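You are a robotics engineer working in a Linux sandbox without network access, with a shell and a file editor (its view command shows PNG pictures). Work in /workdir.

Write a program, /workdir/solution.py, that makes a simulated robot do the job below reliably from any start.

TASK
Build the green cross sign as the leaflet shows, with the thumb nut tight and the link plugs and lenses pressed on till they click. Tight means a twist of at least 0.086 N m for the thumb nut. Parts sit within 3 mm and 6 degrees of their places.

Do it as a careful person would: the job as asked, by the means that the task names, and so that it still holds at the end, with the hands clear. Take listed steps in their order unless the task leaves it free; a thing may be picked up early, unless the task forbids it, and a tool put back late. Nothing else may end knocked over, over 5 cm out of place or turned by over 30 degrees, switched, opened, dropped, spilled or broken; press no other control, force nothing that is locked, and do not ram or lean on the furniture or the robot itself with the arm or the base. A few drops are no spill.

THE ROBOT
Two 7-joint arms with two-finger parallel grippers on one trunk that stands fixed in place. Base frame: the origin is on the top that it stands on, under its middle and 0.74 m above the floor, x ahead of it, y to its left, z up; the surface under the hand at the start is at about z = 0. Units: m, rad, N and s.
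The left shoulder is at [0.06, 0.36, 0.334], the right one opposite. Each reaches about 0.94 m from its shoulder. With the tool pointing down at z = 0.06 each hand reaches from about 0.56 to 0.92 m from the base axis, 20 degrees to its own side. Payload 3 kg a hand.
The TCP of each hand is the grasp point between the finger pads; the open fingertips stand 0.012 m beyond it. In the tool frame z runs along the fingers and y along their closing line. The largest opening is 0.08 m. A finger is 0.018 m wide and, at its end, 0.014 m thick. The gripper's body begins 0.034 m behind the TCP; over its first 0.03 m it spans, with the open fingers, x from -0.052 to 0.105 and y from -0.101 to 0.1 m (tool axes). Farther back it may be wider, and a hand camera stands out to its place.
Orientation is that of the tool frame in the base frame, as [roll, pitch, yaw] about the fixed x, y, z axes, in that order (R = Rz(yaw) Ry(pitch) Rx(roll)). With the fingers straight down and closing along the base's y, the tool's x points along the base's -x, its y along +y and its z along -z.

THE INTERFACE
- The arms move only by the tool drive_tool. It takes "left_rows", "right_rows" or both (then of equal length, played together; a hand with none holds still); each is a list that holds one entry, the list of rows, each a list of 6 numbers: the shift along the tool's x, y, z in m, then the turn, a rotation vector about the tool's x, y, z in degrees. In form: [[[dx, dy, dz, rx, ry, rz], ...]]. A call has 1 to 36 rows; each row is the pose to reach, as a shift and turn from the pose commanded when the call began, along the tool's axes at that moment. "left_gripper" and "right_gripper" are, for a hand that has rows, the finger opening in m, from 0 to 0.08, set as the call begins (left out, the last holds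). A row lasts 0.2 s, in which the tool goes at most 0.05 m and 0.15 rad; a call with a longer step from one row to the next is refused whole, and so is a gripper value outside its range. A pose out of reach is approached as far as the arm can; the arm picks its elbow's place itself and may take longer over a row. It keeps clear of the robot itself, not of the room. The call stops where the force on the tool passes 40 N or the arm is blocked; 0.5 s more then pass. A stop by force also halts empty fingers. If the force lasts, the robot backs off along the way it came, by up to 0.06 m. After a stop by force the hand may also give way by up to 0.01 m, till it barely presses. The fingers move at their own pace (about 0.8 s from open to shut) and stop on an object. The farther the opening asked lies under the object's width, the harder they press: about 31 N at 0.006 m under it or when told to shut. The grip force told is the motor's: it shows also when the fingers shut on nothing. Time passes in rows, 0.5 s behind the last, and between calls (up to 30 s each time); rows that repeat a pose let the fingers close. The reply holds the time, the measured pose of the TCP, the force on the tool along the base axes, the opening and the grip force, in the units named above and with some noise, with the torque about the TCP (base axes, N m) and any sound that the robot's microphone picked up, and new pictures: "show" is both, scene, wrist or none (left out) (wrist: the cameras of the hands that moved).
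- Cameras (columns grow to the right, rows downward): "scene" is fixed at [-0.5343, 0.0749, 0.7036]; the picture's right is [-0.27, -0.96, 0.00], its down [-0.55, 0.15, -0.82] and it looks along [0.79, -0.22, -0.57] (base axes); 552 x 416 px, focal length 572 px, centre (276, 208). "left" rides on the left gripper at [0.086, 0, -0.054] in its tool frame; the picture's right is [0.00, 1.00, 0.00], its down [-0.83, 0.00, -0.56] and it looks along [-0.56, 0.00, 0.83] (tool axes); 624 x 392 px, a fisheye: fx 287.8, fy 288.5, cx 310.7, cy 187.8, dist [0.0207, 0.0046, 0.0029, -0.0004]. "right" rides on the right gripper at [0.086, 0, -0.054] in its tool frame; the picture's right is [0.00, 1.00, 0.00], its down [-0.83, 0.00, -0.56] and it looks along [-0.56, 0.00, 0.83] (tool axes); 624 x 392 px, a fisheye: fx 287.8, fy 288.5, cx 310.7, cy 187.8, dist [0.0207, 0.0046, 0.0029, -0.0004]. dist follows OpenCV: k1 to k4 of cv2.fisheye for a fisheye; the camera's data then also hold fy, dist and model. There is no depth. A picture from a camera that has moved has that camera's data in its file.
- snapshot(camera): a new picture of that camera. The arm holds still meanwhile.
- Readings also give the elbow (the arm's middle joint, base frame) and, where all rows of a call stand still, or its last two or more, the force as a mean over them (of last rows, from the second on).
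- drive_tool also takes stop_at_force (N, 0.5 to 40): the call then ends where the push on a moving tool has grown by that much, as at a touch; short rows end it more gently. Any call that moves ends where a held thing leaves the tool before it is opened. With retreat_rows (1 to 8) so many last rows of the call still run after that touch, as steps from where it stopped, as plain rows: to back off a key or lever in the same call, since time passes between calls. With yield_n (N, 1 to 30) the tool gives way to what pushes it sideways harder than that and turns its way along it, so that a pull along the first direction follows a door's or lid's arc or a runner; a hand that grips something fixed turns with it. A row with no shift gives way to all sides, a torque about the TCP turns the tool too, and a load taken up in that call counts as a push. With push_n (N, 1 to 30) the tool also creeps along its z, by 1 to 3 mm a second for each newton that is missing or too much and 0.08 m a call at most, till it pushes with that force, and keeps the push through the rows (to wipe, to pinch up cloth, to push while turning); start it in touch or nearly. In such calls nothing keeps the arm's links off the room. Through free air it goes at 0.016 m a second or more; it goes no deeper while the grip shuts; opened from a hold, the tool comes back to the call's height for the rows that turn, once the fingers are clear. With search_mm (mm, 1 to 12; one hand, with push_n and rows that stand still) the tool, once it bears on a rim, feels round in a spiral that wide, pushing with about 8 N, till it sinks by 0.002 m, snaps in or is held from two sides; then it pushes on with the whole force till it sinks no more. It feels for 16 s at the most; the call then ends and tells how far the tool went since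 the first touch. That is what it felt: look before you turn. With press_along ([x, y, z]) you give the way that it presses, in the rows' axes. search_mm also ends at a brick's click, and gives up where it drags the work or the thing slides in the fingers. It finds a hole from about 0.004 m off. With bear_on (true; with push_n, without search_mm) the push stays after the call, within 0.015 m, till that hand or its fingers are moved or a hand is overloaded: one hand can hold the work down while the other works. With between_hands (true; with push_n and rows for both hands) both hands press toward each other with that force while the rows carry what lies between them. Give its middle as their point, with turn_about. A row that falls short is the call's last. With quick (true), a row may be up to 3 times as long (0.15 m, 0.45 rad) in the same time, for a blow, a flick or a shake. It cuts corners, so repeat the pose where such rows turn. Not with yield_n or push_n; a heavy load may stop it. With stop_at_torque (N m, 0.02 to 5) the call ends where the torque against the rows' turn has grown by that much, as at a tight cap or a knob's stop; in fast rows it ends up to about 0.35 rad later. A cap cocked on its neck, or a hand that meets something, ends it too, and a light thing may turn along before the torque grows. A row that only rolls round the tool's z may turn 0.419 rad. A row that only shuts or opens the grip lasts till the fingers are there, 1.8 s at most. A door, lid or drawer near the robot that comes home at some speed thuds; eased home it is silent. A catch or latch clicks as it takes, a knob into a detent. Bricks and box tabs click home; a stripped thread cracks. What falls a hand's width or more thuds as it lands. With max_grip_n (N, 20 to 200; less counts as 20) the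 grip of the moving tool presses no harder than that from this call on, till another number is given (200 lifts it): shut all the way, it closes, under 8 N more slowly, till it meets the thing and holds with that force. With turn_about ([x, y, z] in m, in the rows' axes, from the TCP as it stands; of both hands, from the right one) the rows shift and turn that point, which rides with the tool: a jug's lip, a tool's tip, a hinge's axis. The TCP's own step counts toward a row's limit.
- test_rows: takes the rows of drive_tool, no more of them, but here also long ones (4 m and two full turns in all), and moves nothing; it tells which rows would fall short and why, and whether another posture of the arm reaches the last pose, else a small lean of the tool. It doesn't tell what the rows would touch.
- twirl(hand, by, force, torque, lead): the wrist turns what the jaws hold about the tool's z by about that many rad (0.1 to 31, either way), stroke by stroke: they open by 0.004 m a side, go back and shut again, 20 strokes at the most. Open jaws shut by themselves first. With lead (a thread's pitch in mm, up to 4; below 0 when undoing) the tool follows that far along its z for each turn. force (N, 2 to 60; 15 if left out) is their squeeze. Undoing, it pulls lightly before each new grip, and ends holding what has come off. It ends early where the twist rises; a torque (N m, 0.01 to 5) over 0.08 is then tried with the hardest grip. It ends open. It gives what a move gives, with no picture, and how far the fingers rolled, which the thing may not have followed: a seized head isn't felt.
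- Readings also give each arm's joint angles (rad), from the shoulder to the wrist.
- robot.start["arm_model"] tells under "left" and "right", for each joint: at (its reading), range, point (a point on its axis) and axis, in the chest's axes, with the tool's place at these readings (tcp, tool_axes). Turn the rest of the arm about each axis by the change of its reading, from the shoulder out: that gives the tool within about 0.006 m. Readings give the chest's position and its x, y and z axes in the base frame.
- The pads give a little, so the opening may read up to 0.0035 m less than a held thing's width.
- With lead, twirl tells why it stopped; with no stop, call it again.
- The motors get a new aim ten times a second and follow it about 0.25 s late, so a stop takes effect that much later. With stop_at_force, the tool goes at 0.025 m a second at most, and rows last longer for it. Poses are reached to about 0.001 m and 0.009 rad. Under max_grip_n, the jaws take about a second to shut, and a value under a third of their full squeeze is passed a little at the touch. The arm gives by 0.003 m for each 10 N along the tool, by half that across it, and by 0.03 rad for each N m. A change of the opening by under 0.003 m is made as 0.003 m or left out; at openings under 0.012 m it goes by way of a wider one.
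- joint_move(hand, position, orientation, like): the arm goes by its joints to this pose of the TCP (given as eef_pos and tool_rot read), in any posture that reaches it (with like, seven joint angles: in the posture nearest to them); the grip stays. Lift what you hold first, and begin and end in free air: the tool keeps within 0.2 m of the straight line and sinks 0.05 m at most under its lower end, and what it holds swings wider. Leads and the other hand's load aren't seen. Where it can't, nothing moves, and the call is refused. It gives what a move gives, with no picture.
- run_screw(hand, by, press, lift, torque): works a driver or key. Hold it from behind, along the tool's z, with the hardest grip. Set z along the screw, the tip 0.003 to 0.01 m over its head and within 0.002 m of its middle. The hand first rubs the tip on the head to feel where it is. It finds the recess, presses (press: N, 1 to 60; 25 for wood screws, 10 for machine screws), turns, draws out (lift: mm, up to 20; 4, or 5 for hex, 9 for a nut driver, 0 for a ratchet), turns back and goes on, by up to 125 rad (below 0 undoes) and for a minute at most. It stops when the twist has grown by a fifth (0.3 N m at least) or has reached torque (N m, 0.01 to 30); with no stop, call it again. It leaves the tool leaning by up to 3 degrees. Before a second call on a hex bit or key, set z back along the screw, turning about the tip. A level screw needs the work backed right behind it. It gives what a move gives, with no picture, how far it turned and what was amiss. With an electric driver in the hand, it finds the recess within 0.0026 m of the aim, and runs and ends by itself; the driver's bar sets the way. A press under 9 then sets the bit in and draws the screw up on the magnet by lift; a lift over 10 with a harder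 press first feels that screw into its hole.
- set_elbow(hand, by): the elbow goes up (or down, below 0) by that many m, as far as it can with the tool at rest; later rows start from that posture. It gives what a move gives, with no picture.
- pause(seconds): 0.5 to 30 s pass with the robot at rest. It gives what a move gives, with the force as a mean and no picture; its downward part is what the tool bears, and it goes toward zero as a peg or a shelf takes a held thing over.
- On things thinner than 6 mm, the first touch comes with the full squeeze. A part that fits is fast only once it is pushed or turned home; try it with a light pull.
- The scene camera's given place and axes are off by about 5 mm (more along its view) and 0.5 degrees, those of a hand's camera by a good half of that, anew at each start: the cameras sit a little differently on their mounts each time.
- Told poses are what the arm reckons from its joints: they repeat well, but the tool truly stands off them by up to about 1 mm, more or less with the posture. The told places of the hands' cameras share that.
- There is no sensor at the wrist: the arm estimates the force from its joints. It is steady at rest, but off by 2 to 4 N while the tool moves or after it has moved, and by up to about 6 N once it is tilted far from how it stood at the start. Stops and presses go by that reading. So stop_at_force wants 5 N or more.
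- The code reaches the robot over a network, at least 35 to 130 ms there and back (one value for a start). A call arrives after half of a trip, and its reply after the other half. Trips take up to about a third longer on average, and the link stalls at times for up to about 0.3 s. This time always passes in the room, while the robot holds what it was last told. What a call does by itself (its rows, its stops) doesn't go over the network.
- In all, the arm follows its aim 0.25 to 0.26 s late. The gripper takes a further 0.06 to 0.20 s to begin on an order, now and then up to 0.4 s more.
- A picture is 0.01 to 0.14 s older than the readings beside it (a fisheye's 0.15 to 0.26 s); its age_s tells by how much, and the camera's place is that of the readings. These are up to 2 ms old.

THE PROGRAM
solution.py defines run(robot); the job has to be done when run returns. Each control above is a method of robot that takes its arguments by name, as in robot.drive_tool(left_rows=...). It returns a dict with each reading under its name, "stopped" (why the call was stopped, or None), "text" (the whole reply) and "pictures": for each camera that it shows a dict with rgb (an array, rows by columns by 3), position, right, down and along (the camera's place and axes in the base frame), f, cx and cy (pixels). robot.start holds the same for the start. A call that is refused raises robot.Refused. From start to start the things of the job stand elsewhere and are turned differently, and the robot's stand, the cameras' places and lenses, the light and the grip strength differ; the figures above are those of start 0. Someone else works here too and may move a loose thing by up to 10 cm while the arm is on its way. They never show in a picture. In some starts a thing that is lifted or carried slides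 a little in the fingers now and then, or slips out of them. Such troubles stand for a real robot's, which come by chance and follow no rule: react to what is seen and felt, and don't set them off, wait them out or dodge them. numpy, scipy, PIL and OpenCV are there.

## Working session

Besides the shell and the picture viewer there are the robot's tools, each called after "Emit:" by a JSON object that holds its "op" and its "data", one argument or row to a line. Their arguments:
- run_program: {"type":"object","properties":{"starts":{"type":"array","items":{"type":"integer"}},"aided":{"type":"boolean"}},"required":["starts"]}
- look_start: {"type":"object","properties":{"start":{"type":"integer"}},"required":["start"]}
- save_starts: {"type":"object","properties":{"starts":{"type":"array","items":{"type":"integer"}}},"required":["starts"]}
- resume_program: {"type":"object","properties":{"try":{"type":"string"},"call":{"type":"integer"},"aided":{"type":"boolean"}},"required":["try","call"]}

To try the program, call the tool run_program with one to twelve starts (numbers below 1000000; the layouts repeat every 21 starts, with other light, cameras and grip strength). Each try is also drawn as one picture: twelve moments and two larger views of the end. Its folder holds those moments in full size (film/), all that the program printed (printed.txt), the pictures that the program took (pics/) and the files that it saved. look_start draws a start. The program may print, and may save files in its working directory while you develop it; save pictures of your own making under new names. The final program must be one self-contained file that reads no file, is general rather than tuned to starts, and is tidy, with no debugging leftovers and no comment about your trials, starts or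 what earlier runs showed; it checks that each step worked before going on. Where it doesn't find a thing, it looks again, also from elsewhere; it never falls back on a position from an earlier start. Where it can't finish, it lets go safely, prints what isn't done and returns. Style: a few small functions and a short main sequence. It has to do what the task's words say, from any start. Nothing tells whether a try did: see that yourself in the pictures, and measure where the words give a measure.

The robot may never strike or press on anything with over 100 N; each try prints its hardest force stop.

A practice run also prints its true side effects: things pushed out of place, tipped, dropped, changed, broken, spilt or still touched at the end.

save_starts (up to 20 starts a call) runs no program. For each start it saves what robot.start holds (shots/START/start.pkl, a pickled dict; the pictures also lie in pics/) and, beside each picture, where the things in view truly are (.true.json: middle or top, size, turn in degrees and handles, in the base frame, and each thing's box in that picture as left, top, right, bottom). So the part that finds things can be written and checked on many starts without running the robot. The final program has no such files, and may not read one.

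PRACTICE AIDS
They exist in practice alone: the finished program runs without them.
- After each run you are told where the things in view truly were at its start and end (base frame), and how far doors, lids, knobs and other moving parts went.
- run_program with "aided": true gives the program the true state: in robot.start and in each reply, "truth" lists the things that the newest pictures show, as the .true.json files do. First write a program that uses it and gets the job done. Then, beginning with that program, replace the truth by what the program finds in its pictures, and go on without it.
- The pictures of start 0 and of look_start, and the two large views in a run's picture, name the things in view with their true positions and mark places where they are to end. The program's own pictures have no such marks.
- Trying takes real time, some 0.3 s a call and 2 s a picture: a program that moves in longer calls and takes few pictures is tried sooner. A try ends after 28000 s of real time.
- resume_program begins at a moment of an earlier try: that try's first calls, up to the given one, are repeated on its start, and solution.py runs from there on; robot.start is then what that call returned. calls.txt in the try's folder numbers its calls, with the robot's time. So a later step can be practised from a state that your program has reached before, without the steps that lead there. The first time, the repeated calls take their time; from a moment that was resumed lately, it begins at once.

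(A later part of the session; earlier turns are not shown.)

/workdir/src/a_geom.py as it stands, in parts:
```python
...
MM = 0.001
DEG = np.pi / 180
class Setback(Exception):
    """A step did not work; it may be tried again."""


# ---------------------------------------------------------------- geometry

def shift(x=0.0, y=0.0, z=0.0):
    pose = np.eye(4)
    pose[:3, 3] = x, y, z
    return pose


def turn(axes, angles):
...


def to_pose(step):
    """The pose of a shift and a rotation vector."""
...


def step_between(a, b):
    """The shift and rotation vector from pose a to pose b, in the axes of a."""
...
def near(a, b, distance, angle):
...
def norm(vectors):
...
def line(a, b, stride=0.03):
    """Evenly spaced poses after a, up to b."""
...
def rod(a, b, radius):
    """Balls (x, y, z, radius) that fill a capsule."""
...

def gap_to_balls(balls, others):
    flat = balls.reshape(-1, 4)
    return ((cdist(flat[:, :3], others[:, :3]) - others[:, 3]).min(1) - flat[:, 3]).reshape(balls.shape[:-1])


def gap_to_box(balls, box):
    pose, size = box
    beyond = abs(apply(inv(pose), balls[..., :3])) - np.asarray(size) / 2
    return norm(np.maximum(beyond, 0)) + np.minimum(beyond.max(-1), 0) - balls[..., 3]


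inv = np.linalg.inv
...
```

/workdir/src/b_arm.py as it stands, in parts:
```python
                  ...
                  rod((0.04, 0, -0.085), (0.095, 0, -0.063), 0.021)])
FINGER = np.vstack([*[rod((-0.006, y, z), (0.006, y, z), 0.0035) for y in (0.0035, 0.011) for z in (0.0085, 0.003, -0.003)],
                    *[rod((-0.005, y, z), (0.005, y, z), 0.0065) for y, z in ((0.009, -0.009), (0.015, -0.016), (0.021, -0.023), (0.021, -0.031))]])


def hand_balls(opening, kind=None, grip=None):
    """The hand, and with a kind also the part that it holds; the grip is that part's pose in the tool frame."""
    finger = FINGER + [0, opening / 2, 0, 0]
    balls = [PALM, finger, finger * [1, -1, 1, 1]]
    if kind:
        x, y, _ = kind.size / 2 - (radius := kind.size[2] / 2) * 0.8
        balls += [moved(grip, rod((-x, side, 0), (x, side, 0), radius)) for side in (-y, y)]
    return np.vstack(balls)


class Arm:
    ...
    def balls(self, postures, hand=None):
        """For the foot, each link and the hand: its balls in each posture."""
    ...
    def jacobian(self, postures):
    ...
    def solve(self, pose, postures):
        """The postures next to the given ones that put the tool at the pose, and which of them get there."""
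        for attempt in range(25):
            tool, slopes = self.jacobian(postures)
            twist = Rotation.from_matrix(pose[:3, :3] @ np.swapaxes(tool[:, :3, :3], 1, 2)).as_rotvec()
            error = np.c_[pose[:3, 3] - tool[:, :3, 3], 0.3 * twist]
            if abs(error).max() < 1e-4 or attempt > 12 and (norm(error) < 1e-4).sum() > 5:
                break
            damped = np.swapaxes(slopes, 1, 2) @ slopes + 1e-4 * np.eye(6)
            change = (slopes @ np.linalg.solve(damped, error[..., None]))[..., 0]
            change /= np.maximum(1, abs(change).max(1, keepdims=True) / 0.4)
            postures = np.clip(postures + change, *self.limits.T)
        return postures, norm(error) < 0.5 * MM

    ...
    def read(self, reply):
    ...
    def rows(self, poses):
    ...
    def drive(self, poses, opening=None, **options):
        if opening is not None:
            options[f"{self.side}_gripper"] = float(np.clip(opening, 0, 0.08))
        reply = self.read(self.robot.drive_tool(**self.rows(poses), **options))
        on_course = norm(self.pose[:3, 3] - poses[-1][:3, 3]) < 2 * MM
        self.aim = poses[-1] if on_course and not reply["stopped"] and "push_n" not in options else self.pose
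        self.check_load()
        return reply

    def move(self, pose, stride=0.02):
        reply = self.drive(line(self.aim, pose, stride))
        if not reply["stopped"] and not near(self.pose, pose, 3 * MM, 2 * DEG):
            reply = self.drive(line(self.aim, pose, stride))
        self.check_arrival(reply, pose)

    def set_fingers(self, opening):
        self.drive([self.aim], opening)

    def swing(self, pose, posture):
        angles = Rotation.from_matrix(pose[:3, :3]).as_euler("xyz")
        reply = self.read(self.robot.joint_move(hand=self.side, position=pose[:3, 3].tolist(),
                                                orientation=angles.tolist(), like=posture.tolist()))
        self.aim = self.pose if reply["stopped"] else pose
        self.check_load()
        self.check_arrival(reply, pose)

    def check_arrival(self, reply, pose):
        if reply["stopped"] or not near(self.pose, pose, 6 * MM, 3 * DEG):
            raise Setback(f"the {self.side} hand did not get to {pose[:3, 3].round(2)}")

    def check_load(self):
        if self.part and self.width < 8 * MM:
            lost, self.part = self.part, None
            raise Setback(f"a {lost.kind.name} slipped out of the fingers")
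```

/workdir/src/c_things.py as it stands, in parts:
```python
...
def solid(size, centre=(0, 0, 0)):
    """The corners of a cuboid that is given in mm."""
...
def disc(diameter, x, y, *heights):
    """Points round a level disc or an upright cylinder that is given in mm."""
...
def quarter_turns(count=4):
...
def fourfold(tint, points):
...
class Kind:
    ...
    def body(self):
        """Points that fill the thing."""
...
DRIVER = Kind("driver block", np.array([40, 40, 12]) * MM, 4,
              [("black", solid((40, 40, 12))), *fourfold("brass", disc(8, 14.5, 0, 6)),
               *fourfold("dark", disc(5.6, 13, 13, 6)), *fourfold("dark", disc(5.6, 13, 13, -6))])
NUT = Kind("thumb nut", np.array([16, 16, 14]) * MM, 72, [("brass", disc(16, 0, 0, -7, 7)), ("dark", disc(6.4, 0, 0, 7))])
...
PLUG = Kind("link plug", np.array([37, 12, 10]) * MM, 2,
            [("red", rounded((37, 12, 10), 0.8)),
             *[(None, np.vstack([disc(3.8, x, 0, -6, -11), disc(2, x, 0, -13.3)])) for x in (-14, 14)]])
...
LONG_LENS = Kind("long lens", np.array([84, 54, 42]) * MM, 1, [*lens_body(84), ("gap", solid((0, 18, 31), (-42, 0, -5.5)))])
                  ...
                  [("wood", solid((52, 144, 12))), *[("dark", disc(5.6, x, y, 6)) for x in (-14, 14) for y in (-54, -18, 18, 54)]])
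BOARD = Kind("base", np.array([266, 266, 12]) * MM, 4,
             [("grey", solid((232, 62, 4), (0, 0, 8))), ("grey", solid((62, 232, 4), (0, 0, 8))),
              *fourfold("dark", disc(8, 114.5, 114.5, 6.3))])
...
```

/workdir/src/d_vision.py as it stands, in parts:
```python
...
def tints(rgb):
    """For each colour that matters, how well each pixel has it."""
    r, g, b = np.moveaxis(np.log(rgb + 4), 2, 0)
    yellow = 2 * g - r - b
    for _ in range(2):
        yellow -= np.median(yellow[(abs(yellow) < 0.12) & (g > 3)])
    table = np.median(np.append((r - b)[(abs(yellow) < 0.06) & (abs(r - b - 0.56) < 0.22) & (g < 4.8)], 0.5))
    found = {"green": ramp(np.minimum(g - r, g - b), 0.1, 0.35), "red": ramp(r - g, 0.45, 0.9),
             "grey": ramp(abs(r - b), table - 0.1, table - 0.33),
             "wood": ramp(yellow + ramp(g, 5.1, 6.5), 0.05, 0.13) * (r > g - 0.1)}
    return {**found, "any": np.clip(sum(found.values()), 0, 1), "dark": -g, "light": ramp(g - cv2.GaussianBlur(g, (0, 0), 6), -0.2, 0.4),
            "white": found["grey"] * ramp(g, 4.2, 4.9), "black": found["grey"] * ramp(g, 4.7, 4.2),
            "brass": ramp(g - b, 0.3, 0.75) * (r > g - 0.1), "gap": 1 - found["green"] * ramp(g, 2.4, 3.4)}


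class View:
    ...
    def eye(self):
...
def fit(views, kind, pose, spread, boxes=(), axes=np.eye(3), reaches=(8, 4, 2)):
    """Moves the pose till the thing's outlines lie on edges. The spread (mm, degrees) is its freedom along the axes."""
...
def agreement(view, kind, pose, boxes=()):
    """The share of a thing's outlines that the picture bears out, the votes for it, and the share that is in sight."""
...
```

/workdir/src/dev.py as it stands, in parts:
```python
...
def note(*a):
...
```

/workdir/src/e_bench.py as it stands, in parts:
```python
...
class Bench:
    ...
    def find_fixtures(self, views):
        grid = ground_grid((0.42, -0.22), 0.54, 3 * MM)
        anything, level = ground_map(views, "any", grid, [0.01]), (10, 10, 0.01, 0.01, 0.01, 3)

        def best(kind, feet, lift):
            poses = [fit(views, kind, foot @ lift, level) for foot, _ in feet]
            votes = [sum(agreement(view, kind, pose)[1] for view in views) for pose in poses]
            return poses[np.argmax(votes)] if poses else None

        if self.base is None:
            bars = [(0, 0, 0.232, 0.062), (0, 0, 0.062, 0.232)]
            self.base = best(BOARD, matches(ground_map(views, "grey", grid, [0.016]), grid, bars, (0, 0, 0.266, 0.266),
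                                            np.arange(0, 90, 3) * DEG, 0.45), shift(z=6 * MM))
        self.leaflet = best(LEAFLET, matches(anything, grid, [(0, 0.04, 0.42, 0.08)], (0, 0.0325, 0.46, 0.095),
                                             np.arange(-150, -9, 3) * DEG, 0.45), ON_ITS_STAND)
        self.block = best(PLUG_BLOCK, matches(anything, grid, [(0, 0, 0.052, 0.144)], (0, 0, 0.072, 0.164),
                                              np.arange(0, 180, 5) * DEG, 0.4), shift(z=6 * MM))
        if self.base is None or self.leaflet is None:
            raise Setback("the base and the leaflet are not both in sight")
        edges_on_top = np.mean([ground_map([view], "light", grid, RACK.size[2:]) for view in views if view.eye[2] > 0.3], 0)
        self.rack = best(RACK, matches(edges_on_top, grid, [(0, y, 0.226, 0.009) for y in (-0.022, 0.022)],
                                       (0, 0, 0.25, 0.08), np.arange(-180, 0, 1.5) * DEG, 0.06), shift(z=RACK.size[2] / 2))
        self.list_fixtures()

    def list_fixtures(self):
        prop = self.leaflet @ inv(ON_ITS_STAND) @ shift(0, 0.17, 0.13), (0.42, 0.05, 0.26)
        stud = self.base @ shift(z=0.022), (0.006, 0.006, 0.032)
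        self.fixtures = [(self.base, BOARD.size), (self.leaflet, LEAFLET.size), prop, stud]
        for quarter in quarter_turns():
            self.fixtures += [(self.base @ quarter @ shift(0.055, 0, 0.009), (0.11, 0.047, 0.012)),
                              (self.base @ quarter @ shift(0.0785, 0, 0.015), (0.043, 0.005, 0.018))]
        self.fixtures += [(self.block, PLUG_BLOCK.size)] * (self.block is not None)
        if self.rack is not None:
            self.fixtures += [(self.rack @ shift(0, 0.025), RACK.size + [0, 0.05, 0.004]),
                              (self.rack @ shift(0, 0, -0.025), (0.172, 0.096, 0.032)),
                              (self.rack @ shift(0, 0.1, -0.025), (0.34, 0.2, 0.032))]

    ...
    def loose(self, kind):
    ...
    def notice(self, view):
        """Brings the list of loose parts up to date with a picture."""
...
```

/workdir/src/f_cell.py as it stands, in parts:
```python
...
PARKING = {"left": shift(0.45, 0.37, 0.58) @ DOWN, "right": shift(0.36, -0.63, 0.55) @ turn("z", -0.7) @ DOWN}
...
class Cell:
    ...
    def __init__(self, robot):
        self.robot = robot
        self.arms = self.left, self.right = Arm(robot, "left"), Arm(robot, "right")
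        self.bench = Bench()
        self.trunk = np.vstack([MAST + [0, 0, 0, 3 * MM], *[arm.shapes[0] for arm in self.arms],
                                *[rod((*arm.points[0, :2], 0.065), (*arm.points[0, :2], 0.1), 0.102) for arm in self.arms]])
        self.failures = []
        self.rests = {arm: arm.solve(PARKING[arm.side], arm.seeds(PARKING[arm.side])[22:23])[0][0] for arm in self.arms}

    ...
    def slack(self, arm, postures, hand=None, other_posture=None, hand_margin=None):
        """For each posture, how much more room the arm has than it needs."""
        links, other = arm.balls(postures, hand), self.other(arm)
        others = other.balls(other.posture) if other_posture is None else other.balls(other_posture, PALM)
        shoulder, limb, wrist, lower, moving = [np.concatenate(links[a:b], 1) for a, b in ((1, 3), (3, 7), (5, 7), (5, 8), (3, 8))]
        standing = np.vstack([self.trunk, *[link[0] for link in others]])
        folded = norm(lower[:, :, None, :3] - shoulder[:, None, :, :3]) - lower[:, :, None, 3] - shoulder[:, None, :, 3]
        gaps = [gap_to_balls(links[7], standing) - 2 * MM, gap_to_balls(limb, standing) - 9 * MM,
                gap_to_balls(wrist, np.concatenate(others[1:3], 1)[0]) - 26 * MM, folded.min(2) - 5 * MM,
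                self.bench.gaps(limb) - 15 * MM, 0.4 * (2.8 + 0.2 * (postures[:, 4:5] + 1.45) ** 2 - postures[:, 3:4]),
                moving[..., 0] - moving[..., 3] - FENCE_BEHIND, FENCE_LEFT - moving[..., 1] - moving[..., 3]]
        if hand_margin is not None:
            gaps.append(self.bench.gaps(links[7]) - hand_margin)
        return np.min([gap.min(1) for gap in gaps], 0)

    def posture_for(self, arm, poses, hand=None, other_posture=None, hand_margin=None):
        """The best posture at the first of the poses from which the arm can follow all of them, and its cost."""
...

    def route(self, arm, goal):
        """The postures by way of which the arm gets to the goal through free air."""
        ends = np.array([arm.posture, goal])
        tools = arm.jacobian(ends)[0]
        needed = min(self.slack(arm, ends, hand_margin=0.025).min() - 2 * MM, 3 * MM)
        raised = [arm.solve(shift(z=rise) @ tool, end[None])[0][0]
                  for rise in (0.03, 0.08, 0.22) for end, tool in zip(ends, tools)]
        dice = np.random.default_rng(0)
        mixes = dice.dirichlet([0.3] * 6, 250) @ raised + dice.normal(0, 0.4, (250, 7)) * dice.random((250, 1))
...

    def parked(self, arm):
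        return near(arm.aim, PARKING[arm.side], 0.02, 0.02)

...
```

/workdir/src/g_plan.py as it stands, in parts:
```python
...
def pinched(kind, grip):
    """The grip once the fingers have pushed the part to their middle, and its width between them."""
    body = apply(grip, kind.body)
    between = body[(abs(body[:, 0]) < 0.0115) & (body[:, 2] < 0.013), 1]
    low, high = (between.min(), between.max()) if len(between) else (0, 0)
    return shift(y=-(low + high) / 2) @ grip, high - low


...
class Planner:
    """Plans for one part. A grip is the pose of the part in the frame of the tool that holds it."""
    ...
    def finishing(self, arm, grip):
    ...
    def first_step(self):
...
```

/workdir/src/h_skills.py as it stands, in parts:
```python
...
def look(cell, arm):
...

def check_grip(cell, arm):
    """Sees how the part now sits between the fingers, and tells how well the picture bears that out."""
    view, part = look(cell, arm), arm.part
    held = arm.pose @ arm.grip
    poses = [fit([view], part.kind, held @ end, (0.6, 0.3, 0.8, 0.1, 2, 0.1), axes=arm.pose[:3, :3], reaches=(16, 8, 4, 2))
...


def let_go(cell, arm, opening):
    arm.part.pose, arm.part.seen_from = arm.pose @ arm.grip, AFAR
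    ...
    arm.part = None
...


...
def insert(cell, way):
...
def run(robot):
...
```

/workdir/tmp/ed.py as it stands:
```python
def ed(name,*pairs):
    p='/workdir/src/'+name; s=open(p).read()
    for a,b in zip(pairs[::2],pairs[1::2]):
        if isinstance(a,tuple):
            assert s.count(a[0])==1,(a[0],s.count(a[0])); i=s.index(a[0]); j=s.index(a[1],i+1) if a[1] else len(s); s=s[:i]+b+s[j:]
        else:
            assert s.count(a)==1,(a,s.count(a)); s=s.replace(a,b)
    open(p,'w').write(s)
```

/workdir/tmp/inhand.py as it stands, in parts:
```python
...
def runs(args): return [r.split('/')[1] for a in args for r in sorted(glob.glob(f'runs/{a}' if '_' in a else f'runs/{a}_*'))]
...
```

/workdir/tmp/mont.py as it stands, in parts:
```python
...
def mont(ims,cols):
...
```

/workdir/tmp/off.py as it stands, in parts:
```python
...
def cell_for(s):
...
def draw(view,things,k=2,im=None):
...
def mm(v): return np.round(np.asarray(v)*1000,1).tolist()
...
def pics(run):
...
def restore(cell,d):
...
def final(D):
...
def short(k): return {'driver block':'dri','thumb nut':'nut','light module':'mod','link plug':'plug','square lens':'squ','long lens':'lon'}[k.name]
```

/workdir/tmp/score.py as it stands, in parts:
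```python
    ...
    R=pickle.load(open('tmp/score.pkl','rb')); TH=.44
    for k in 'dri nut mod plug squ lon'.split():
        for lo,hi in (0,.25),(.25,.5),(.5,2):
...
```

View /workdir/tmp/a.png

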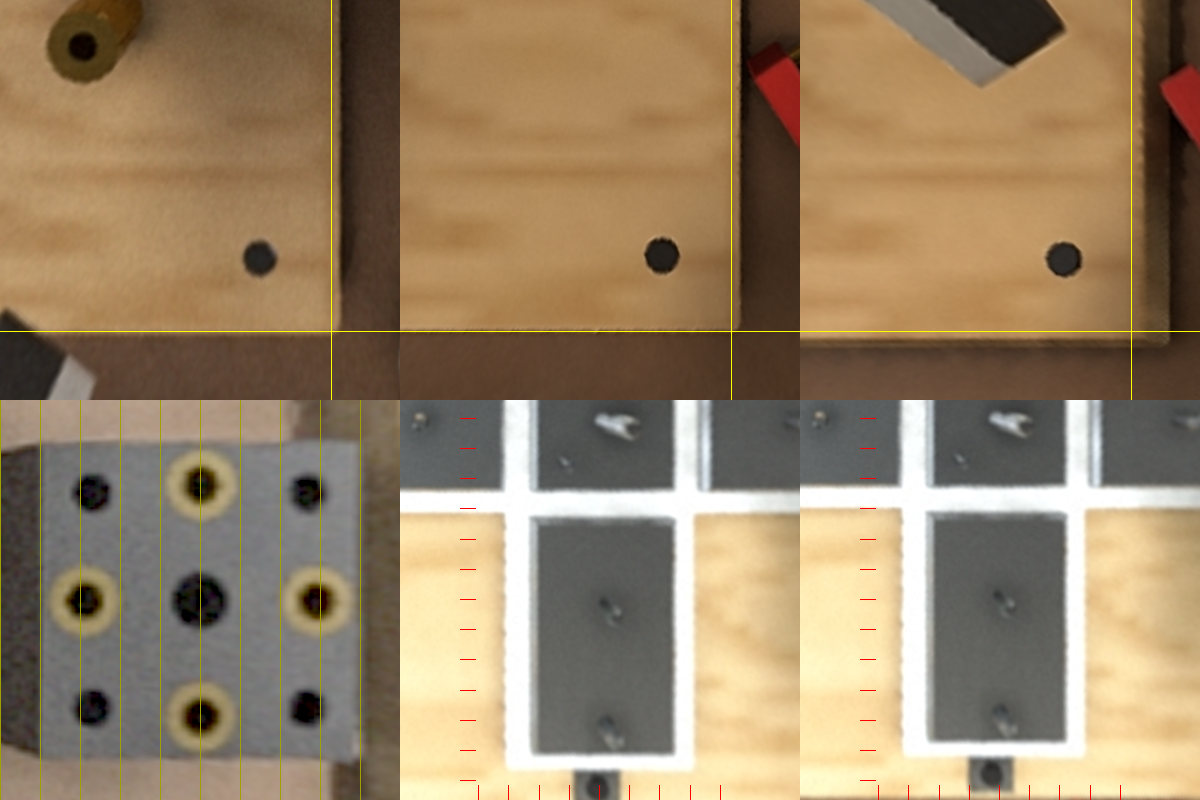

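```bash
cd /workdir/tmp && cat > e.py <<'E'
from ed import ed
ed('a_geom.py',
("def gap_to_balls","def gap_to_box"),'''def gap_to_balls(balls, others):
    batches = np.array_split(balls.reshape(-1, 4), balls.size // 4000 + 1)
    gaps = [(cdist(batch[:, :3], others[:, :3]) - others[:, 3]).min(1) - batch[:, 3] for batch in batches]
    return np.concatenate(gaps).reshape(balls.shape[:-1])


''')
ed('b_arm.py',
("MAST =","PALM ="),'''MAST = np.vstack([rod((0, 0, 0.015), (0, 0, 0.03), 0.05), rod((-0.15, -0.05, 0.72), (-0.15, 0.05, 0.72), 0.07),
                  *[rod((-0.006, y, 0.1), (-0.138, y, 0.7), 0.026) for y in (-0.012, 0.012)],
                  *[rod((-0.08, y, 0.098), (0.058, y, 0.098), 0.018) for y in (-0.015, 0.015)]])
''',
("FINGER =","def hand_balls"),'''FINGER = np.vstack([*[rod((-0.006, y, z), (0.006, y, z), 0.0035) for y in (0.0035, 0.011) for z in (0.0085, 0.003, -0.003)],
                    *[rod((-0.005, y, z), (0.005, y, z), 0.0065) for y, z in ((0.009, -0.009), (0.015, -0.016), (0.021, -0.023), (0.021, -0.031))],
                    list(itertools.product((-0.008, 0.008), (0.001, 0.013), (0.011, 0.003), [0.001]))])


''',
'twist = Rotation.from_matrix(pose[:3, :3] @','twist = Rotation.from_matrix(pose[..., :3, :3] @',
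'np.c_[pose[:3, 3] - tool','np.c_[pose[..., :3, 3] - tool',
'''        self.check_load()
        return reply
''','''        self.check_load(reply)
        return reply
''',
("    def move(self",None),'''    def move(self, pose, stride=0.02):
        for _ in range(2):
            if self.drive(line(self.aim, pose, stride))["stopped"] or near(self.pose, pose, 3 * MM, 2 * DEG):
                break
        if not near(self.pose, pose, 6 * MM, 3 * DEG):
            raise Setback(f"the {self.side} hand did not get to {pose[:3, 3].round(2)}")

    def set_fingers(self, opening):
        self.drive([self.aim], opening)

    def swing(self, start, goal):
        """Goes from one posture to another, in halves where the robot refuses the whole. Tells if it got there."""
        pose = self.jacobian(goal)[0][0]
        angles = Rotation.from_matrix(pose[:3, :3]).as_euler("xyz")
        try:
            reply = self.read(self.robot.joint_move(hand=self.side, position=pose[:3, 3].tolist(),
                                                    orientation=angles.tolist(), like=goal.tolist()))
            self.aim = self.pose if reply["stopped"] else pose
            self.check_load(reply)
        except self.robot.Refused:
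            if abs(goal - start).max() > 0.35:
                return self.swing(start, (start + goal) / 2) and self.swing((start + goal) / 2, goal)
            poses = line(self.aim, pose, 0.02)
            if "fall short" not in self.robot.test_rows(**self.rows(poses))["text"]:
                self.drive(poses)
        return near(self.pose, pose, 6 * MM, 3 * DEG) and abs(self.posture - goal).max() < 0.4

    def check_load(self, reply):
        if self.part and (self.width < 8 * MM or "left the tool" in str(reply["stopped"])):
            lost, self.part = self.part, None
            self.set_fingers(self.width + 0.01)
            raise Mishap(f"a {lost.kind.name} slipped out of the fingers", self.pose[:3, 3])
''')
ed('a_geom.py','''again."""
''','''again."""


class Mishap(Setback):
    """A part has got away near this place, and may now lie any way up."""

    def __init__(self, message, place):
        super().__init__(message)
        self.place = place
''')
ed('c_things.py',
('              [("black", solid((40, 40, 12)))','NUT = '),'''              [("black", solid((40, 40, 12))), (None, solid((40, 40, 0), (0, 0, 6))), *fourfold("brass", disc(8.4, 14.5, 0, 6)),
               *[hole for z in (-6, 6) for hole in [("dark", disc(6.8, 0, 0, z)), *fourfold("dark", disc(4.6, 13.5, 13.5, z))]]])
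''','np.array([266, 266, 12])','np.array([270, 270, 12])')
ed('e_bench.py','(0, 0, 0.266, 0.266)','(0, 0, *BOARD.size[:2])',
'''            self.fixtures += [(self.base @ quarter @ shift(0.055, 0, 0.009), (0.11, 0.047, 0.012)),
''','''            self.fixtures += [(self.base @ quarter @ shift(0.065, 0, 0.004), (0.13, 0.062, 0.012)),
                              (self.base @ quarter @ shift(0.055, 0, 0.009), (0.11, 0.047, 0.012)),
''')
ed('d_vision.py','table = np.median(np.append((r - b)[(abs(yellow) < 0.06) & (abs(r - b - 0.56) < 0.22) & (g < 4.8)], 0.5))',
'table = float(np.median(np.append((r - b)[(abs(yellow) < 0.06) & (abs(r - b - 0.56) < 0.22) & (g < 4.8)], 0.5)))')
ed('f_cell.py',
'        self.failures = []\n','        self.failures, self.dice = [], np.random.default_rng(0)\n',
'"""For each posture, how much more room the arm has than it needs."""','"""For each posture and each sort of obstacle, how much more room the arm has than it needs."""',
'return np.min([gap.min(1) for gap in gaps], 0)','return np.transpose([gap.min(1) for gap in gaps])',
("    def route(self","    def parked"),'''    def waypoints(self, arm, ends, count):
        """Postures above, round and between the two ends."""
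        tools, dice = arm.jacobian(ends)[0], self.dice
        offsets = dice.uniform((-1, -1, 0), (1, 1, 1.5), (count, 3)) * dice.uniform(0.02, 0.18, (count, 1))
        poses = np.array([shift(*offset) @ tools[i % 2] for i, offset in enumerate(offsets)])
        nearby = arm.solve(poses, np.resize(ends, (count, 7)) + dice.normal(0, 0.15, (count, 7)))[0]
        mixes = np.einsum("ij,ijk->ik", dice.dirichlet([0.5] * 4, count), dice.choice(nearby, (count, 4)))
        mixes += dice.normal(0, 0.4, (count, 7)) * dice.random((count, 1)) ** 2
        postures = np.clip(np.vstack([nearby, mixes]), *(arm.limits + [0.12, -0.12]).T)
        places = arm.jacobian(postures)[0][:, :3, 3]
        return postures[(places[:, 2] > 0.35) | (cdist(places[:, :2], tools[:, :2, 3]).min(1) < 0.15)]

    def route(self, arm, goal, count):
        """The postures by way of which the arm gets to the goal through free air, or none.

        Next to an end that has less room than it should, the way may be as tight as that end.
        """
        ends = np.array([arm.posture, goal])
        at_ends = self.slack(arm, ends, hand_margin=0.025) - 3 * MM

        def free(postures):
            needed = (at_ends + 0.015 * cdist(postures, ends)[..., None]).min(1).clip(None, 3 * MM)
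            return (self.slack(arm, postures, hand_margin=0.025) > needed).all(1)

        nodes = np.vstack([ends, *[batch[free(batch)] for batch in np.array_split(self.waypoints(arm, ends, count), 8)]])
        heights = arm.jacobian(nodes)[0][:, 2:3, 3] * bool(arm.part)
        lengths, checked = cdist(nodes, nodes, "chebyshev") + 0.2 * cdist(nodes, nodes) + 0.6 + 8 * heights, set()
        while len(checked) < 3 * count:
            before, path = dijkstra(lengths, indices=0, return_predecessors=True)[1], [1]
            if before[1] < 0:
                break
            while path[0]:
                path.insert(0, before[path[0]])
            unchecked = [leg for leg in zip(path, path[1:]) if leg not in checked]
            if not unchecked:
                return list(nodes[path])
            for a, b in unchecked:
                checked.add((a, b))
                between = np.linspace(nodes[a], nodes[b], int(norm(nodes[a] - nodes[b]) / 0.05) + 3)
                if not (free(between[1::5]).all() and free(between).all()):
                    lengths[a, b] = lengths[b, a] = 0
        return []

    def travel(self, arm, pose, posture=None):
        """Takes the hand to the pose through free air."""
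        if posture is None:
            posture = self.posture_for(arm, [pose], hand_margin=0.02)[0]
        for count in (60, 150, 400) * (posture is not None):
            stops = self.route(arm, posture, count)
            if stops and all(map(arm.swing, stops, stops[1:])) or near(arm.pose, pose, 6 * MM, 3 * DEG):
                return
        raise Setback(f"the {arm.side} arm finds no free way to {pose[:3, 3].round(2)}")

''')
E
python3 e.py; cd ..; cat > tmp/routes.py <<'E'
from off import *
import re
# replan every travel of the logged runs: from each gate posture to the next one
def work(run):
    D=final(pics(run)); c=cell_for(int(run.split('start')[1])); out=[]
    for d in D: d['pic']['rgb']=d['pic']['rgb'][:8,:8]
    D=[d for d in D if 'survey' not in d['tag'] and d['tag'][-1]!='pick_up']
    for d,e in zip(D,D[1:]+[None]):
        restore(c,d); a=c.left if d['cam']=='left' else c.right
        if 'hand_over' in d['tag']: continue
        goal=np.array(e['state'][a.side+'_joint angles']) if e and e['cam']==d['cam'] else c.rests[a]
        if norm(goal-a.posture)<.2: continue
        t=time.time()
        for n in 60,150,400:
            if r:=c.route(a,goal,n): break
        out.append((run,d['n'],n if r else 0,len(r),time.time()-t,bool(a.part),max(a.jacobian(np.array(r))[0][1:-1,2,3],default=0) if r else 0))
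    return out
if __name__=='__main__':
    import warnings; warnings.simplefilter('ignore')
    from multiprocessing import Pool; from collections import Counter
    R=sum(Pool(2).map(work,sys.argv[1:],1),[])
    print(Counter(r[2] for r in R),Counter(r[3] for r in R),np.percentile([r[4] for r in R],[50,90,100]).round(2),[r[:3] for r in R if r[2] in(0,400)],np.percentile([r[6] for r in R if r[5]],[50,75,90,100]).round(3))
E
OMP_NUM_THREADS=1 python3 tmp/routes.py 018_start18 018_start15 018_start13 018_start6; cat tmp/inhand.py
```

```text
Counter({60: 130, 150: 4, 0: 1}) Counter({2: 79, 3: 53, 4: 2, 0: 1}) [ 0.15  0.74 37.67] [('018_start13', 589, 0)] [0.074 0.105 0.156 0.245]
from off import *
def runs(args): return [r.split('/')[1] for a in args for r in sorted(glob.glob(f'runs/{a}' if '_' in a else f'runs/{a}_*'))]
if __name__=='__main__':
  for run in runs(sys.argv[1:]):
    c=cell_for(int(run.split('start')[1])); print('==',run); g0={}
    for d in [d for f in sorted(glob.glob(f'runs/{run}/pics*.pkl')) for d in load(f)]:
        for a in c.arms:
            _,p,g=d['mine']['arms'][a.side]
            if not p: g0.pop(a,None)
            if p and a.side==d['cam']:
                if d['tag'][-1]=='pick_up' or d['tag'][-2]=='pick_up' and d['tag'][-1]=='look' : g0.pop(a,None)
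                g0.setdefault(a,g)
                a.read(d['state']); k=KINDS[p['kind']]; P=a.pose@g0[a]@shift(z=-.0045*(k is PLUG))
                t=min([t for t in d['truth'] or [] if t['name']==k.name],key=lambda t:norm(P[:3,3]-t['centre']),default=None)
                if not t: continue
                e=a.pose[:3,:3].T@(t['centre']-P[:3,3]); dt=t['tilt']-np.degrees(np.arccos(min(1,P[2,2])))
                if norm(e)>.0022 or abs(dt)>2: print(f"{d['n']}{short(k)} {d['tag'][-2]}",*mm(e),f"t{dt:.0f} y{(t['yaw']-yaw(P)+45)%90-45:.0f} g",*mm(g0[a][[0,2],3]),end=' | ')
    print()
```

```bash
cd /workdir && cat > tmp/t.py <<'E'
from off import *
def tr(c,a,goal):
    print((c.slack(a,np.array([a.posture,goal]),hand_margin=.025)*1e3).astype(int).tolist(),[len(c.route(a,goal,n)) for n in (60,60,60,150)])
D=final(pics('018_start17')); c=cell_for(17); V=[restore(c,d) for d in D]
for v in V: c.bench.notice(v)
for a in c.arms: a.posture=c.rests[a]; a.aim=a.pose=PARKING[a.side]
p=c.bench.loose(DRIVER)[0]; w=Planner(c,p).first_step(); a=w.arm; a.width=w.opening; tr(c,a,w.posture)
D=final(pics('018_start18')); c=cell_for(18); restore(c,D[-1]); a=c.right; w=Planner(c,a.part,MM).finishing(a,a.grip); print(type(w),a.posture,w.giver.posture.round(2)); tr(c,a,w.giver.posture)
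D=final(pics('018_start13')); c=cell_for(13); i=[d['n'] for d in D].index(589); restore(c,D[i]); e=D[i+1]; a=c.left if D[i]['cam']=='left' else c.right
print(D[i]['tag'],e['tag'],e['cam'],a.side,a.posture,e['state'][a.side+'_joint angles']); tr(c,a,np.array(e['state'][a.side+'_joint angles']))
E
OMP_NUM_THREADS=1 python3 tmp/t.py;  OMP_NUM_THREADS=1 python3 tmp/inhand.py 018 | cut -c1-700
```

```text
[[454, 152, 535, 198, 405, 533, 14, 59, 290], [21, 6, 2, 165, 142, 285, 87, 220, 22]] [3, 3, 3, 3]
<class 'off.Pass'> [ 1.782  0.805 -1.272  2.742  0.995  0.562  1.147] [-1.02  1.01  1.26  2.65 -2.47 -0.04  0.9 ]
[[152, 67, 366, 48, 117, 501, 82, 549, 23], [164, 175, 379, 80, 158, 143, 244, 570, 60]] [0, 0, 0, 0]
['run', 'fit_one', 'fetch', 'pick_up', 'check_grip'] ['run', 'fit_one', 'carry_on', 'insert', 'check_grip'] right right [ 1.262  0.545 -1.     2.257  0.733  0.709  1.803] [-1.025, 0.646, 1.504, 2.587, -0.998, 0.794, -2.637]
[[348, 188, 468, 160, 122, 598, 164, 617, 24], [264, 258, 403, 163, 165, 101, 202, 571, 21]] [0, 0, 0, 3]
== 018_start10
50dri pick_up -0.2 -0.7 3.3 t-0 y0 g 0.3 7.6 | 57dri insert -0.2 -0.8 4.2 t-0 y-0 g 0.3 7.6 | 
== 018_start11
50dri pick_up -0.2 0.5 7.0 t1 y0 g -0.1 7.1 | 54dri put_down -0.3 0.6 6.6 t1 y-1 g -0.1 7.1 | 62dri put_down -0.4 -0.5 7.3 t-0 y0 g -0.1 7.1 | 70dri put_down -0.6 0.8 6.8 t0 y0 g -0.1 7.1 | 78dri put_down -0.2 -0.4 6.7 t-0 y0 g -0.1 7.1 | 
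== 018_start12
352plug hand_over -2.3 -0.2 0.8 t-0 y-0 g 2.2 9.4 | 464plug insert -0.8 -0.8 -0.3 t-2 y0 g 0.4 8.4 | 
== 018_start13
83nut insert -2.3 -0.9 -0.8 t1 y42 g 0.5 6.0 | 108mod pick_up 2.4 0.4 5.5 t13 y0 g -21.3 18.6 | 111mod put_down 2.0 -0.5 5.9 t10 y0 g -21.3 18.6 | 241mod insert -0.2 -1.9 -1.3 t-0 y0 g -0.5 7.2 | 317plug insert -2.3 -0.8 -0.9 t1 y0 g 0.1 8.6 | 397plug insert -1.5 1.6 -1.3 t1 y0 g -0.2 8.6 | 448plug insert -1.6 0.3 -1.6 t1 y-0 g -0.6 8.6 | 468plug fetch -1.2 -4.2 0.4 t0 y-1 g 2.1 10.0 | 472plug pick_up -1.3 -4.3 0.1 t0 y-1 g 2.1 10.0 | 476plug put_down -1.0 -3.8 0.7 t-0 y-0 g 2.1 10.0 | 612lon fetch -7.3 0.2 0.0 t-0 y-0 g 0.1 14.8 | 616lon pick_up -7.0 0.1 -0.3 t-0 y-0 g 0.1 14.8 | 619lon insert -6.8 -0.3 -0.5 t-0 y-0 g 0.1 14.8 | 639lon fetch -9.7 -4.5 7.1 t-0 y-14 g -21.7 26.2 | 643lon pick
== 018_start14

== 018_start15
148mod fetch -4.2 8.0 1.6 t-0 y24 g -19.7 17.3 | 152mod pick_up -4.2 8.0 1.4 t-0 y24 g -19.7 17.3 | 156mod put_down -4.8 8.3 1.5 t0 y24 g -19.7 17.3 | 279plug fetch -2.0 -0.6 0.8 t0 y0 g 2.1 9.4 | 283plug pick_up -2.1 -1.0 0.4 t0 y0 g 2.1 9.4 | 405plug insert 1.8 0.5 -2.9 t1 y0 g -0.7 8.7 | 
== 018_start17

== 018_start18

== 018_start4

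== 018_start6

== 018_start8

== 018_start9
```

```bash
cd /workdir/tmp && cat > e.py <<'E'
from ed import ed
ed('f_cell.py','(1, 1, 1.5), (count, 3)) * dice.uniform(0.02, 0.18, (count, 1))','(1, 1, 3), (count, 3)) * dice.uniform(0.01, 0.15, (count, 1))')
ed('h_skills.py',("def check_grip","def let_go"),'''def likely_grips(kind, grip):
    """The grip as it was, and as it may be once the part has slid or has been squared by the pads."""
    yield grip
    face = max([*grip[:3, :3].T, *-grip[:3, :3].T], key=lambda normal: normal[1])
    squared = pinched(kind, to_pose(np.r_[0, 0, 0, Rotation.align_vectors([[0, 1, 0]], [face])[0].as_rotvec()]) @ grip)[0]
    for start in [grip] + [squared] * bool(face[1] < 0.995 and kind is not NUT):
        for x, z, pitch in itertools.product((0, -7, 7), (0, -4, 6), (0, -12, 12)):
            yield shift(x * MM, 0, z * MM) @ turn("y", pitch * DEG) @ start


def seen_grip(view, part, tool, grip):
    """How the part sits in the hand by the picture, and how well the picture bears that out."""
    kind, best = part.kind, (-np.inf, 0, grip)
    for start in likely_grips(kind, grip):
        for end, lead in zip(quarter_turns(2 if kind is LONG_LENS else 1), (0, part.lead + 5)):
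            pose = fit([view], kind, tool @ start @ end, (0.6, 0.3, 0.8, 0.1, 2, 0.1), axes=tool[:3, :3], reaches=(16, 8, 4, 2))
            (match, votes, _), slid = agreement(view, kind, pose), step_between(tool @ grip @ end, pose)
            merit = votes - lead - norm(slid * [1, 1, 1, 0.03, 0.03, 0.03]) / MM
            best = max(best, (merit, match, inv(tool) @ pose), key=lambda verdict: verdict[0])
        if best[1] > 0.5 and near(best[2], grip, 2 * MM, 3 * DEG):
            break
    return pinched(kind, best[2])[0], best[1]


def check_grip(cell, arm):
    view, before = look(cell, arm), arm.grip
    arm.grip, match = seen_grip(view, arm.part, arm.pose, arm.grip)
    note("grip", arm.part.kind.name, step_between(np.eye(4), arm.grip @ inv(before)), (match, 0))


''')
E
python3 e.py; cd ..; OMP_NUM_THREADS=1 python3 tmp/t.py | grep '^\[\['; cat > tmp/grips.py <<'E'
from inhand import *
def work(run):
    c=cell_for(int(run.split('start')[1])); out=[]; dice=np.random.default_rng(1); g0={}
    for d in final(pics(run)):
        v=restore(c,d); a=v.arm
        for o in c.arms:
            if not o.part: g0.pop(o,None)
        if not a.part: continue
        g=g0.setdefault(a,a.grip); k=a.part.kind
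        if d['tag'][-1]!='check_grip' or run[4:] in('start12','start14') and d['n']>380: continue
        t=min([t for t in d['truth'] or [] if t['name']==k.name],key=lambda t:norm(a.pose[:3,3]-t['centre']),default=None)
        if not t or norm(a.pose[:3,3]-t['centre'])>.06: continue
        t0=time.time(); G,m=seen_grip(v,a.part,a.pose,g); dt=time.time()-t0
        P=a.pose@G@shift(z=-.0045*(k is PLUG)); e=norm(P[:3,3]-t['centre']); et=abs(t['tilt']-np.degrees(np.arccos(min(1,P[2,2]))))
        G2,m2=seen_grip(v,a.part,a.pose,shift(dice.uniform(-.006,.006),0,dice.uniform(-.007,.002))@turn('y',dice.normal(0,.08))@G)
        s=step_between(G,G2); ok=e<.003 and et<4; ok2=norm(s[:3])<.002 and norm(s[3:5])<4*DEG
        im=cv2.getRectSubPix(draw(v,[(k,a.pose@(G2 if ok and not ok2 else G))],z:=.5 if min(k.size)>.02 else .65 if k.size[1]>.02 else 1.1),(160,150),(312*z,(225 if z==.5 else 255)*z))
        cv2.putText(im,f"{run[9:]}/{d['n']} {e*1e3:.0f} t{et:.0f} m{m:.2f} {m2:.2f}"+'*'*(not ok),(1,10),0,.33,(0,255,255),1)
        out.append((short(k),ok,ok2,m,dt,im))
    return out
if __name__=='__main__':
    from multiprocessing import Pool
    R=sum(Pool(2,maxtasksperchild=1).map(work,runs(sys.argv[1:]),1),[])
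    for k in 'dri nut mod plug squ lon'.split():
        A=[r for r in R if r[0]==k]; print(k,len(A),'ok',sum(r[1] for r in A),'perturbed',sum(r[2] for r in A),'match',np.percentile([r[3] for r in A],[0,10,50]).round(2),'t',round(np.mean([r[4] for r in A]),1))
    cv2.imwrite('tmp/a.png',mont([r[5] for r in sorted(R,key=lambda r:r[:2]) if not(r[1] and r[2] and r[3]>.35)][:48],8))
E
time OMP_NUM_THREADS=1 python3 tmp/grips.py 016 018
```

```text
[[454, 152, 535, 198, 405, 533, 14, 59, 290], [21, 6, 2, 165, 142, 285, 87, 220, 22]] [3, 3, 3, 3]
[[152, 67, 366, 48, 117, 501, 82, 549, 23], [164, 175, 379, 80, 158, 143, 244, 570, 60]] [0, 0, 0, 0]
[[348, 188, 468, 160, 122, 598, 164, 617, 24], [264, 258, 403, 163, 165, 101, 202, 571, 21]] [0, 0, 0, 3]
dri 42 ok 41 perturbed 37 match [0.37 0.64 0.76] t 0.3
nut 26 ok 25 perturbed 12 match [0.5  0.65 0.94] t 0.0
mod 118 ok 112 perturbed 110 match [0.31 0.47 0.64] t 0.2
plug 152 ok 140 perturbed 58 match [0.13 0.54 0.78] t 0.0
squ 22 ok 22 perturbed 22 match [0.63 0.71 0.82] t 0.0
lon 96 ok 87 perturbed 91 match [0.12 0.51 0.8 ] t 0.3
real	3m25.921s
user	6m42.950s
sys	0m2.446s
```

View /workdir/tmp/a.png

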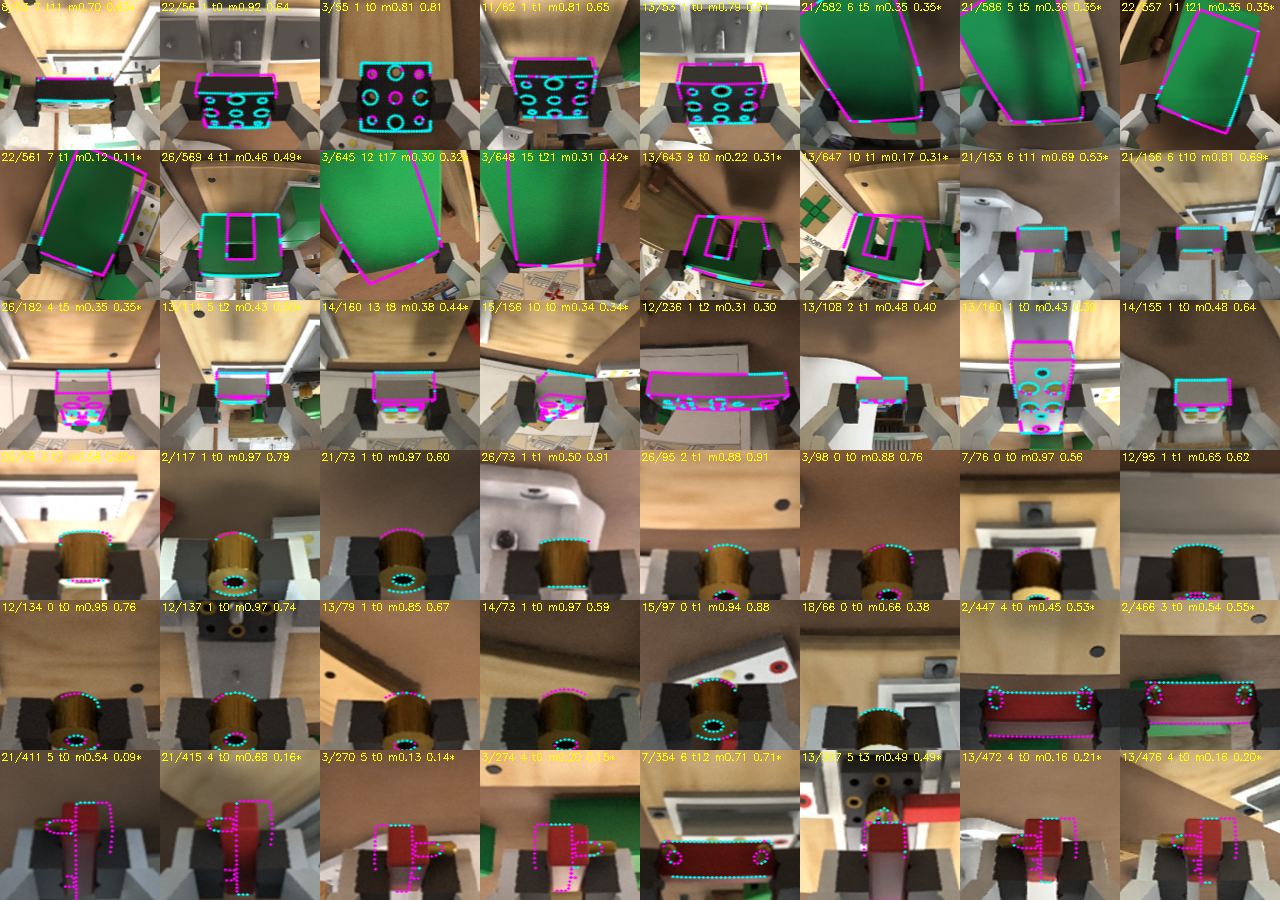

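```bash
cd /workdir && cat > tmp/t2.py <<'E'
from off import *
D=final(pics('018_start18')); c=cell_for(18); restore(c,D[-1]); a=c.right; goal=np.array([-1.02,1.01,1.26,2.65,-2.47,-0.04,0.9]); ends=np.array([a.posture,goal])
print(a.limits.round(2).tolist(), mm(a.jacobian(ends)[0][:,:3,3]))
print((c.slack(a,np.linspace(*ends,9),hand_margin=.025)*1e3).astype(int))
W=c.waypoints(a,ends,150); S=c.slack(a,W,hand_margin=.025); print(len(W),(S<.003).sum(0),np.histogram(W[(S>.003).all(1),2],8)[0],np.percentile(W[:,1],[0,10,50]))
E
OMP_NUM_THREADS=1 python3 tmp/t2.py
```

```text
[[-2.86, 2.86], [-1.73, 1.73], [-2.86, 2.86], [0.1, 3.04], [-2.86, 2.86], [-0.58, 3.12], [-3.65, 2.08]] [[415.6, -345.5, 82.2], [300.0, -49.9, 181.7]]
[[ 152   67  366   48  106  501   82  549   23]
 [ 121  124  399   87   34  351  146  549  -46]
 [  88   93  441  126  -50  231  210  570 -117]
 [  32   57  480  130  -73  141  267  612 -171]
 [  14   42  465  139  -84   82  223  673 -175]
 [  37   54  410  157  -57   52  213  614 -144]
 [  57   92  369  161   -8   52  245  561  -73]
 [  93  144  349  114   68   82  280  550   23]
 [ 165  175  379   79  145  143  243  570   62]]
240 [ 1 20  0  2 15  7 24  0 42] [27 34  0  0  1 41 44 12] [-0.18921633  0.52167591  0.80003223]
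```

```bash
cd /workdir/tmp && cat > e.py <<'E'
from ed import ed
ed('f_cell.py',("        tools, dice = arm.jacobian","    def route"),'''        dice, places = self.dice, arm.jacobian(ends)[0][:, :3, 3]
        shares = dice.dirichlet([0.4, 0.4], count)
        poses = arm.jacobian(shares @ ends + dice.normal(0, 0.3, (count, 7)) * dice.random((count, 1)) ** 2)[0]
        poses[:, :3, 3] = shares @ places + dice.uniform((-1, -1, 0), (1, 1, 2), (count, 3)) * dice.uniform(0.01, 0.18, (count, 1))
        postures, reached = arm.solve(poses, shares @ ends + dice.normal(0, 0.15, (count, 7)))
        return postures[reached].clip(*(arm.limits + [0.12, -0.12]).T)

''','(60, 150, 400)','(100, 250, 600)','len(checked) < 3 * count','len(checked) < 2 * count')
ed('g_plan.py','abs(body[:, 0]) < 0.0115','abs(body[:, 0]) < 0.0095')
ed('h_skills.py','''        for end, lead in zip(quarter_turns(2 if kind is LONG_LENS else 1), (0, part.lead + 5)):
            pose = fit([view], kind, tool @ start @ end, (0.6, 0.3, 0.8, 0.1, 2, 0.1), axes''','''        spread = (0.6, 0.3, 0.8, 0.1, 2, 0.1) if square_on(kind, start) else (2, 2, 2, 4, 4, 6)
        for end, lead in zip(quarter_turns(2 if kind is LONG_LENS else 1), (0, part.lead + 5)):
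            pose = fit([view], kind, tool @ start @ end, spread, axes''',
'bool(face[1] < 0.995 and kind is not NUT)','(not square_on(kind, grip))',
'def likely_grips','''def square_on(kind, grip):
    return kind is NUT or abs(grip[1, :3]).max() > 0.995


def likely_grips''')
E
python3 e.py; cd ..; sed -i 's/(60,60,60,150)/(100,100,100,250)/' tmp/t.py; sed -i 's/60,150,400/100,250,600/; s/in(0,400)/in(0,600)/' tmp/routes.py; OMP_NUM_THREADS=1 python3 tmp/t.py | grep '^\[\['; OMP_NUM_THREADS=1 python3 tmp/routes.py 018_start18 018_start15 018_start13 018_start6;  sed -i 's/if not(r\[1\] and r\[2\] and r\[3\]>.35)/if not r[1]/' tmp/grips.py; OMP_NUM_THREADS=1 python3 tmp/grips.py 016 018
```

```text
[[454, 152, 535, 198, 405, 533, 14, 59, 290], [21, 6, 2, 165, 142, 285, 87, 220, 22]] [3, 3, 3, 3]
[[152, 67, 366, 48, 117, 501, 82, 549, 23], [164, 175, 379, 80, 158, 143, 244, 570, 60]] [0, 0, 0, 0]
[[348, 188, 468, 160, 122, 598, 164, 617, 24], [264, 258, 403, 163, 165, 101, 202, 571, 21]] [4, 4, 4, 3]
Counter({100: 135}) Counter({2: 79, 3: 53, 4: 3}) [0.13 0.41 2.93] [] [0.083 0.115 0.149 0.245]
dri 42 ok 41 perturbed 36 match [0.37 0.64 0.76] t 0.3
nut 26 ok 25 perturbed 12 match [0.5  0.65 0.94] t 0.0
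mod 118 ok 112 perturbed 112 match [0.31 0.48 0.64] t 0.2
plug 152 ok 143 perturbed 58 match [0.13 0.54 0.78] t 0.0
squ 22 ok 22 perturbed 22 match [0.63 0.71 0.82] t 0.0
lon 96 ok 93 perturbed 95 match [0.38 0.65 0.8 ] t 0.3
```

View /workdir/tmp/a.png

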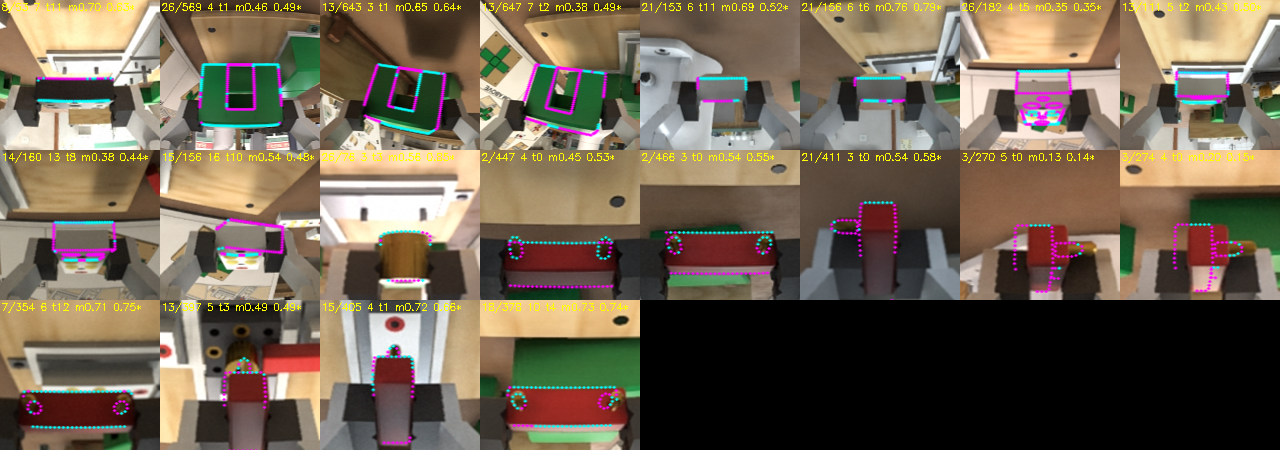

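```bash
cd /workdir && cat > tmp/t2.py <<'E'
from off import *
D=final(pics('018_start18')); c=cell_for(18); restore(c,D[-1]); a=c.right; goal=np.array([-1.02,1.01,1.26,2.65,-2.47,-0.04,0.9]); ends=np.array([a.posture,goal])
W=c.waypoints(a,ends,250); S=c.slack(a,W,hand_margin=.025); F=W[(S>.003).all(1)]; print(len(W),(S<.003).sum(0),np.histogram(F[:,2],8)[0])
for e in ends:
    M=np.array([c.slack(a,np.linspace(e,q,30),hand_margin=.025).min(0) for q in F]); print((M<.003).sum(0),np.sort(F[(M>.003).all(1),2]).round(1)[::6])
print([len(c.route(a,goal,600))])
E
OMP_NUM_THREADS=1 python3 tmp/t2.py
```

```text
205 [ 0  5  0  0  1  3 16  0  7] [25 46 12  9 11 21 35 20]
[ 30   9   0   0  79   3   0   0 121] [-2.2 -1.8 -1.8 -1.6 -1.6 -1.5 -1.4 -1.4 -1.4 -1.3]
[ 28   0   0   0  81   3   0   0 109] [0.6 1.2 1.3 1.4 1.6 1.6 1.7 1.8 1.9 2.1 2.2 2.5]
[0]
```

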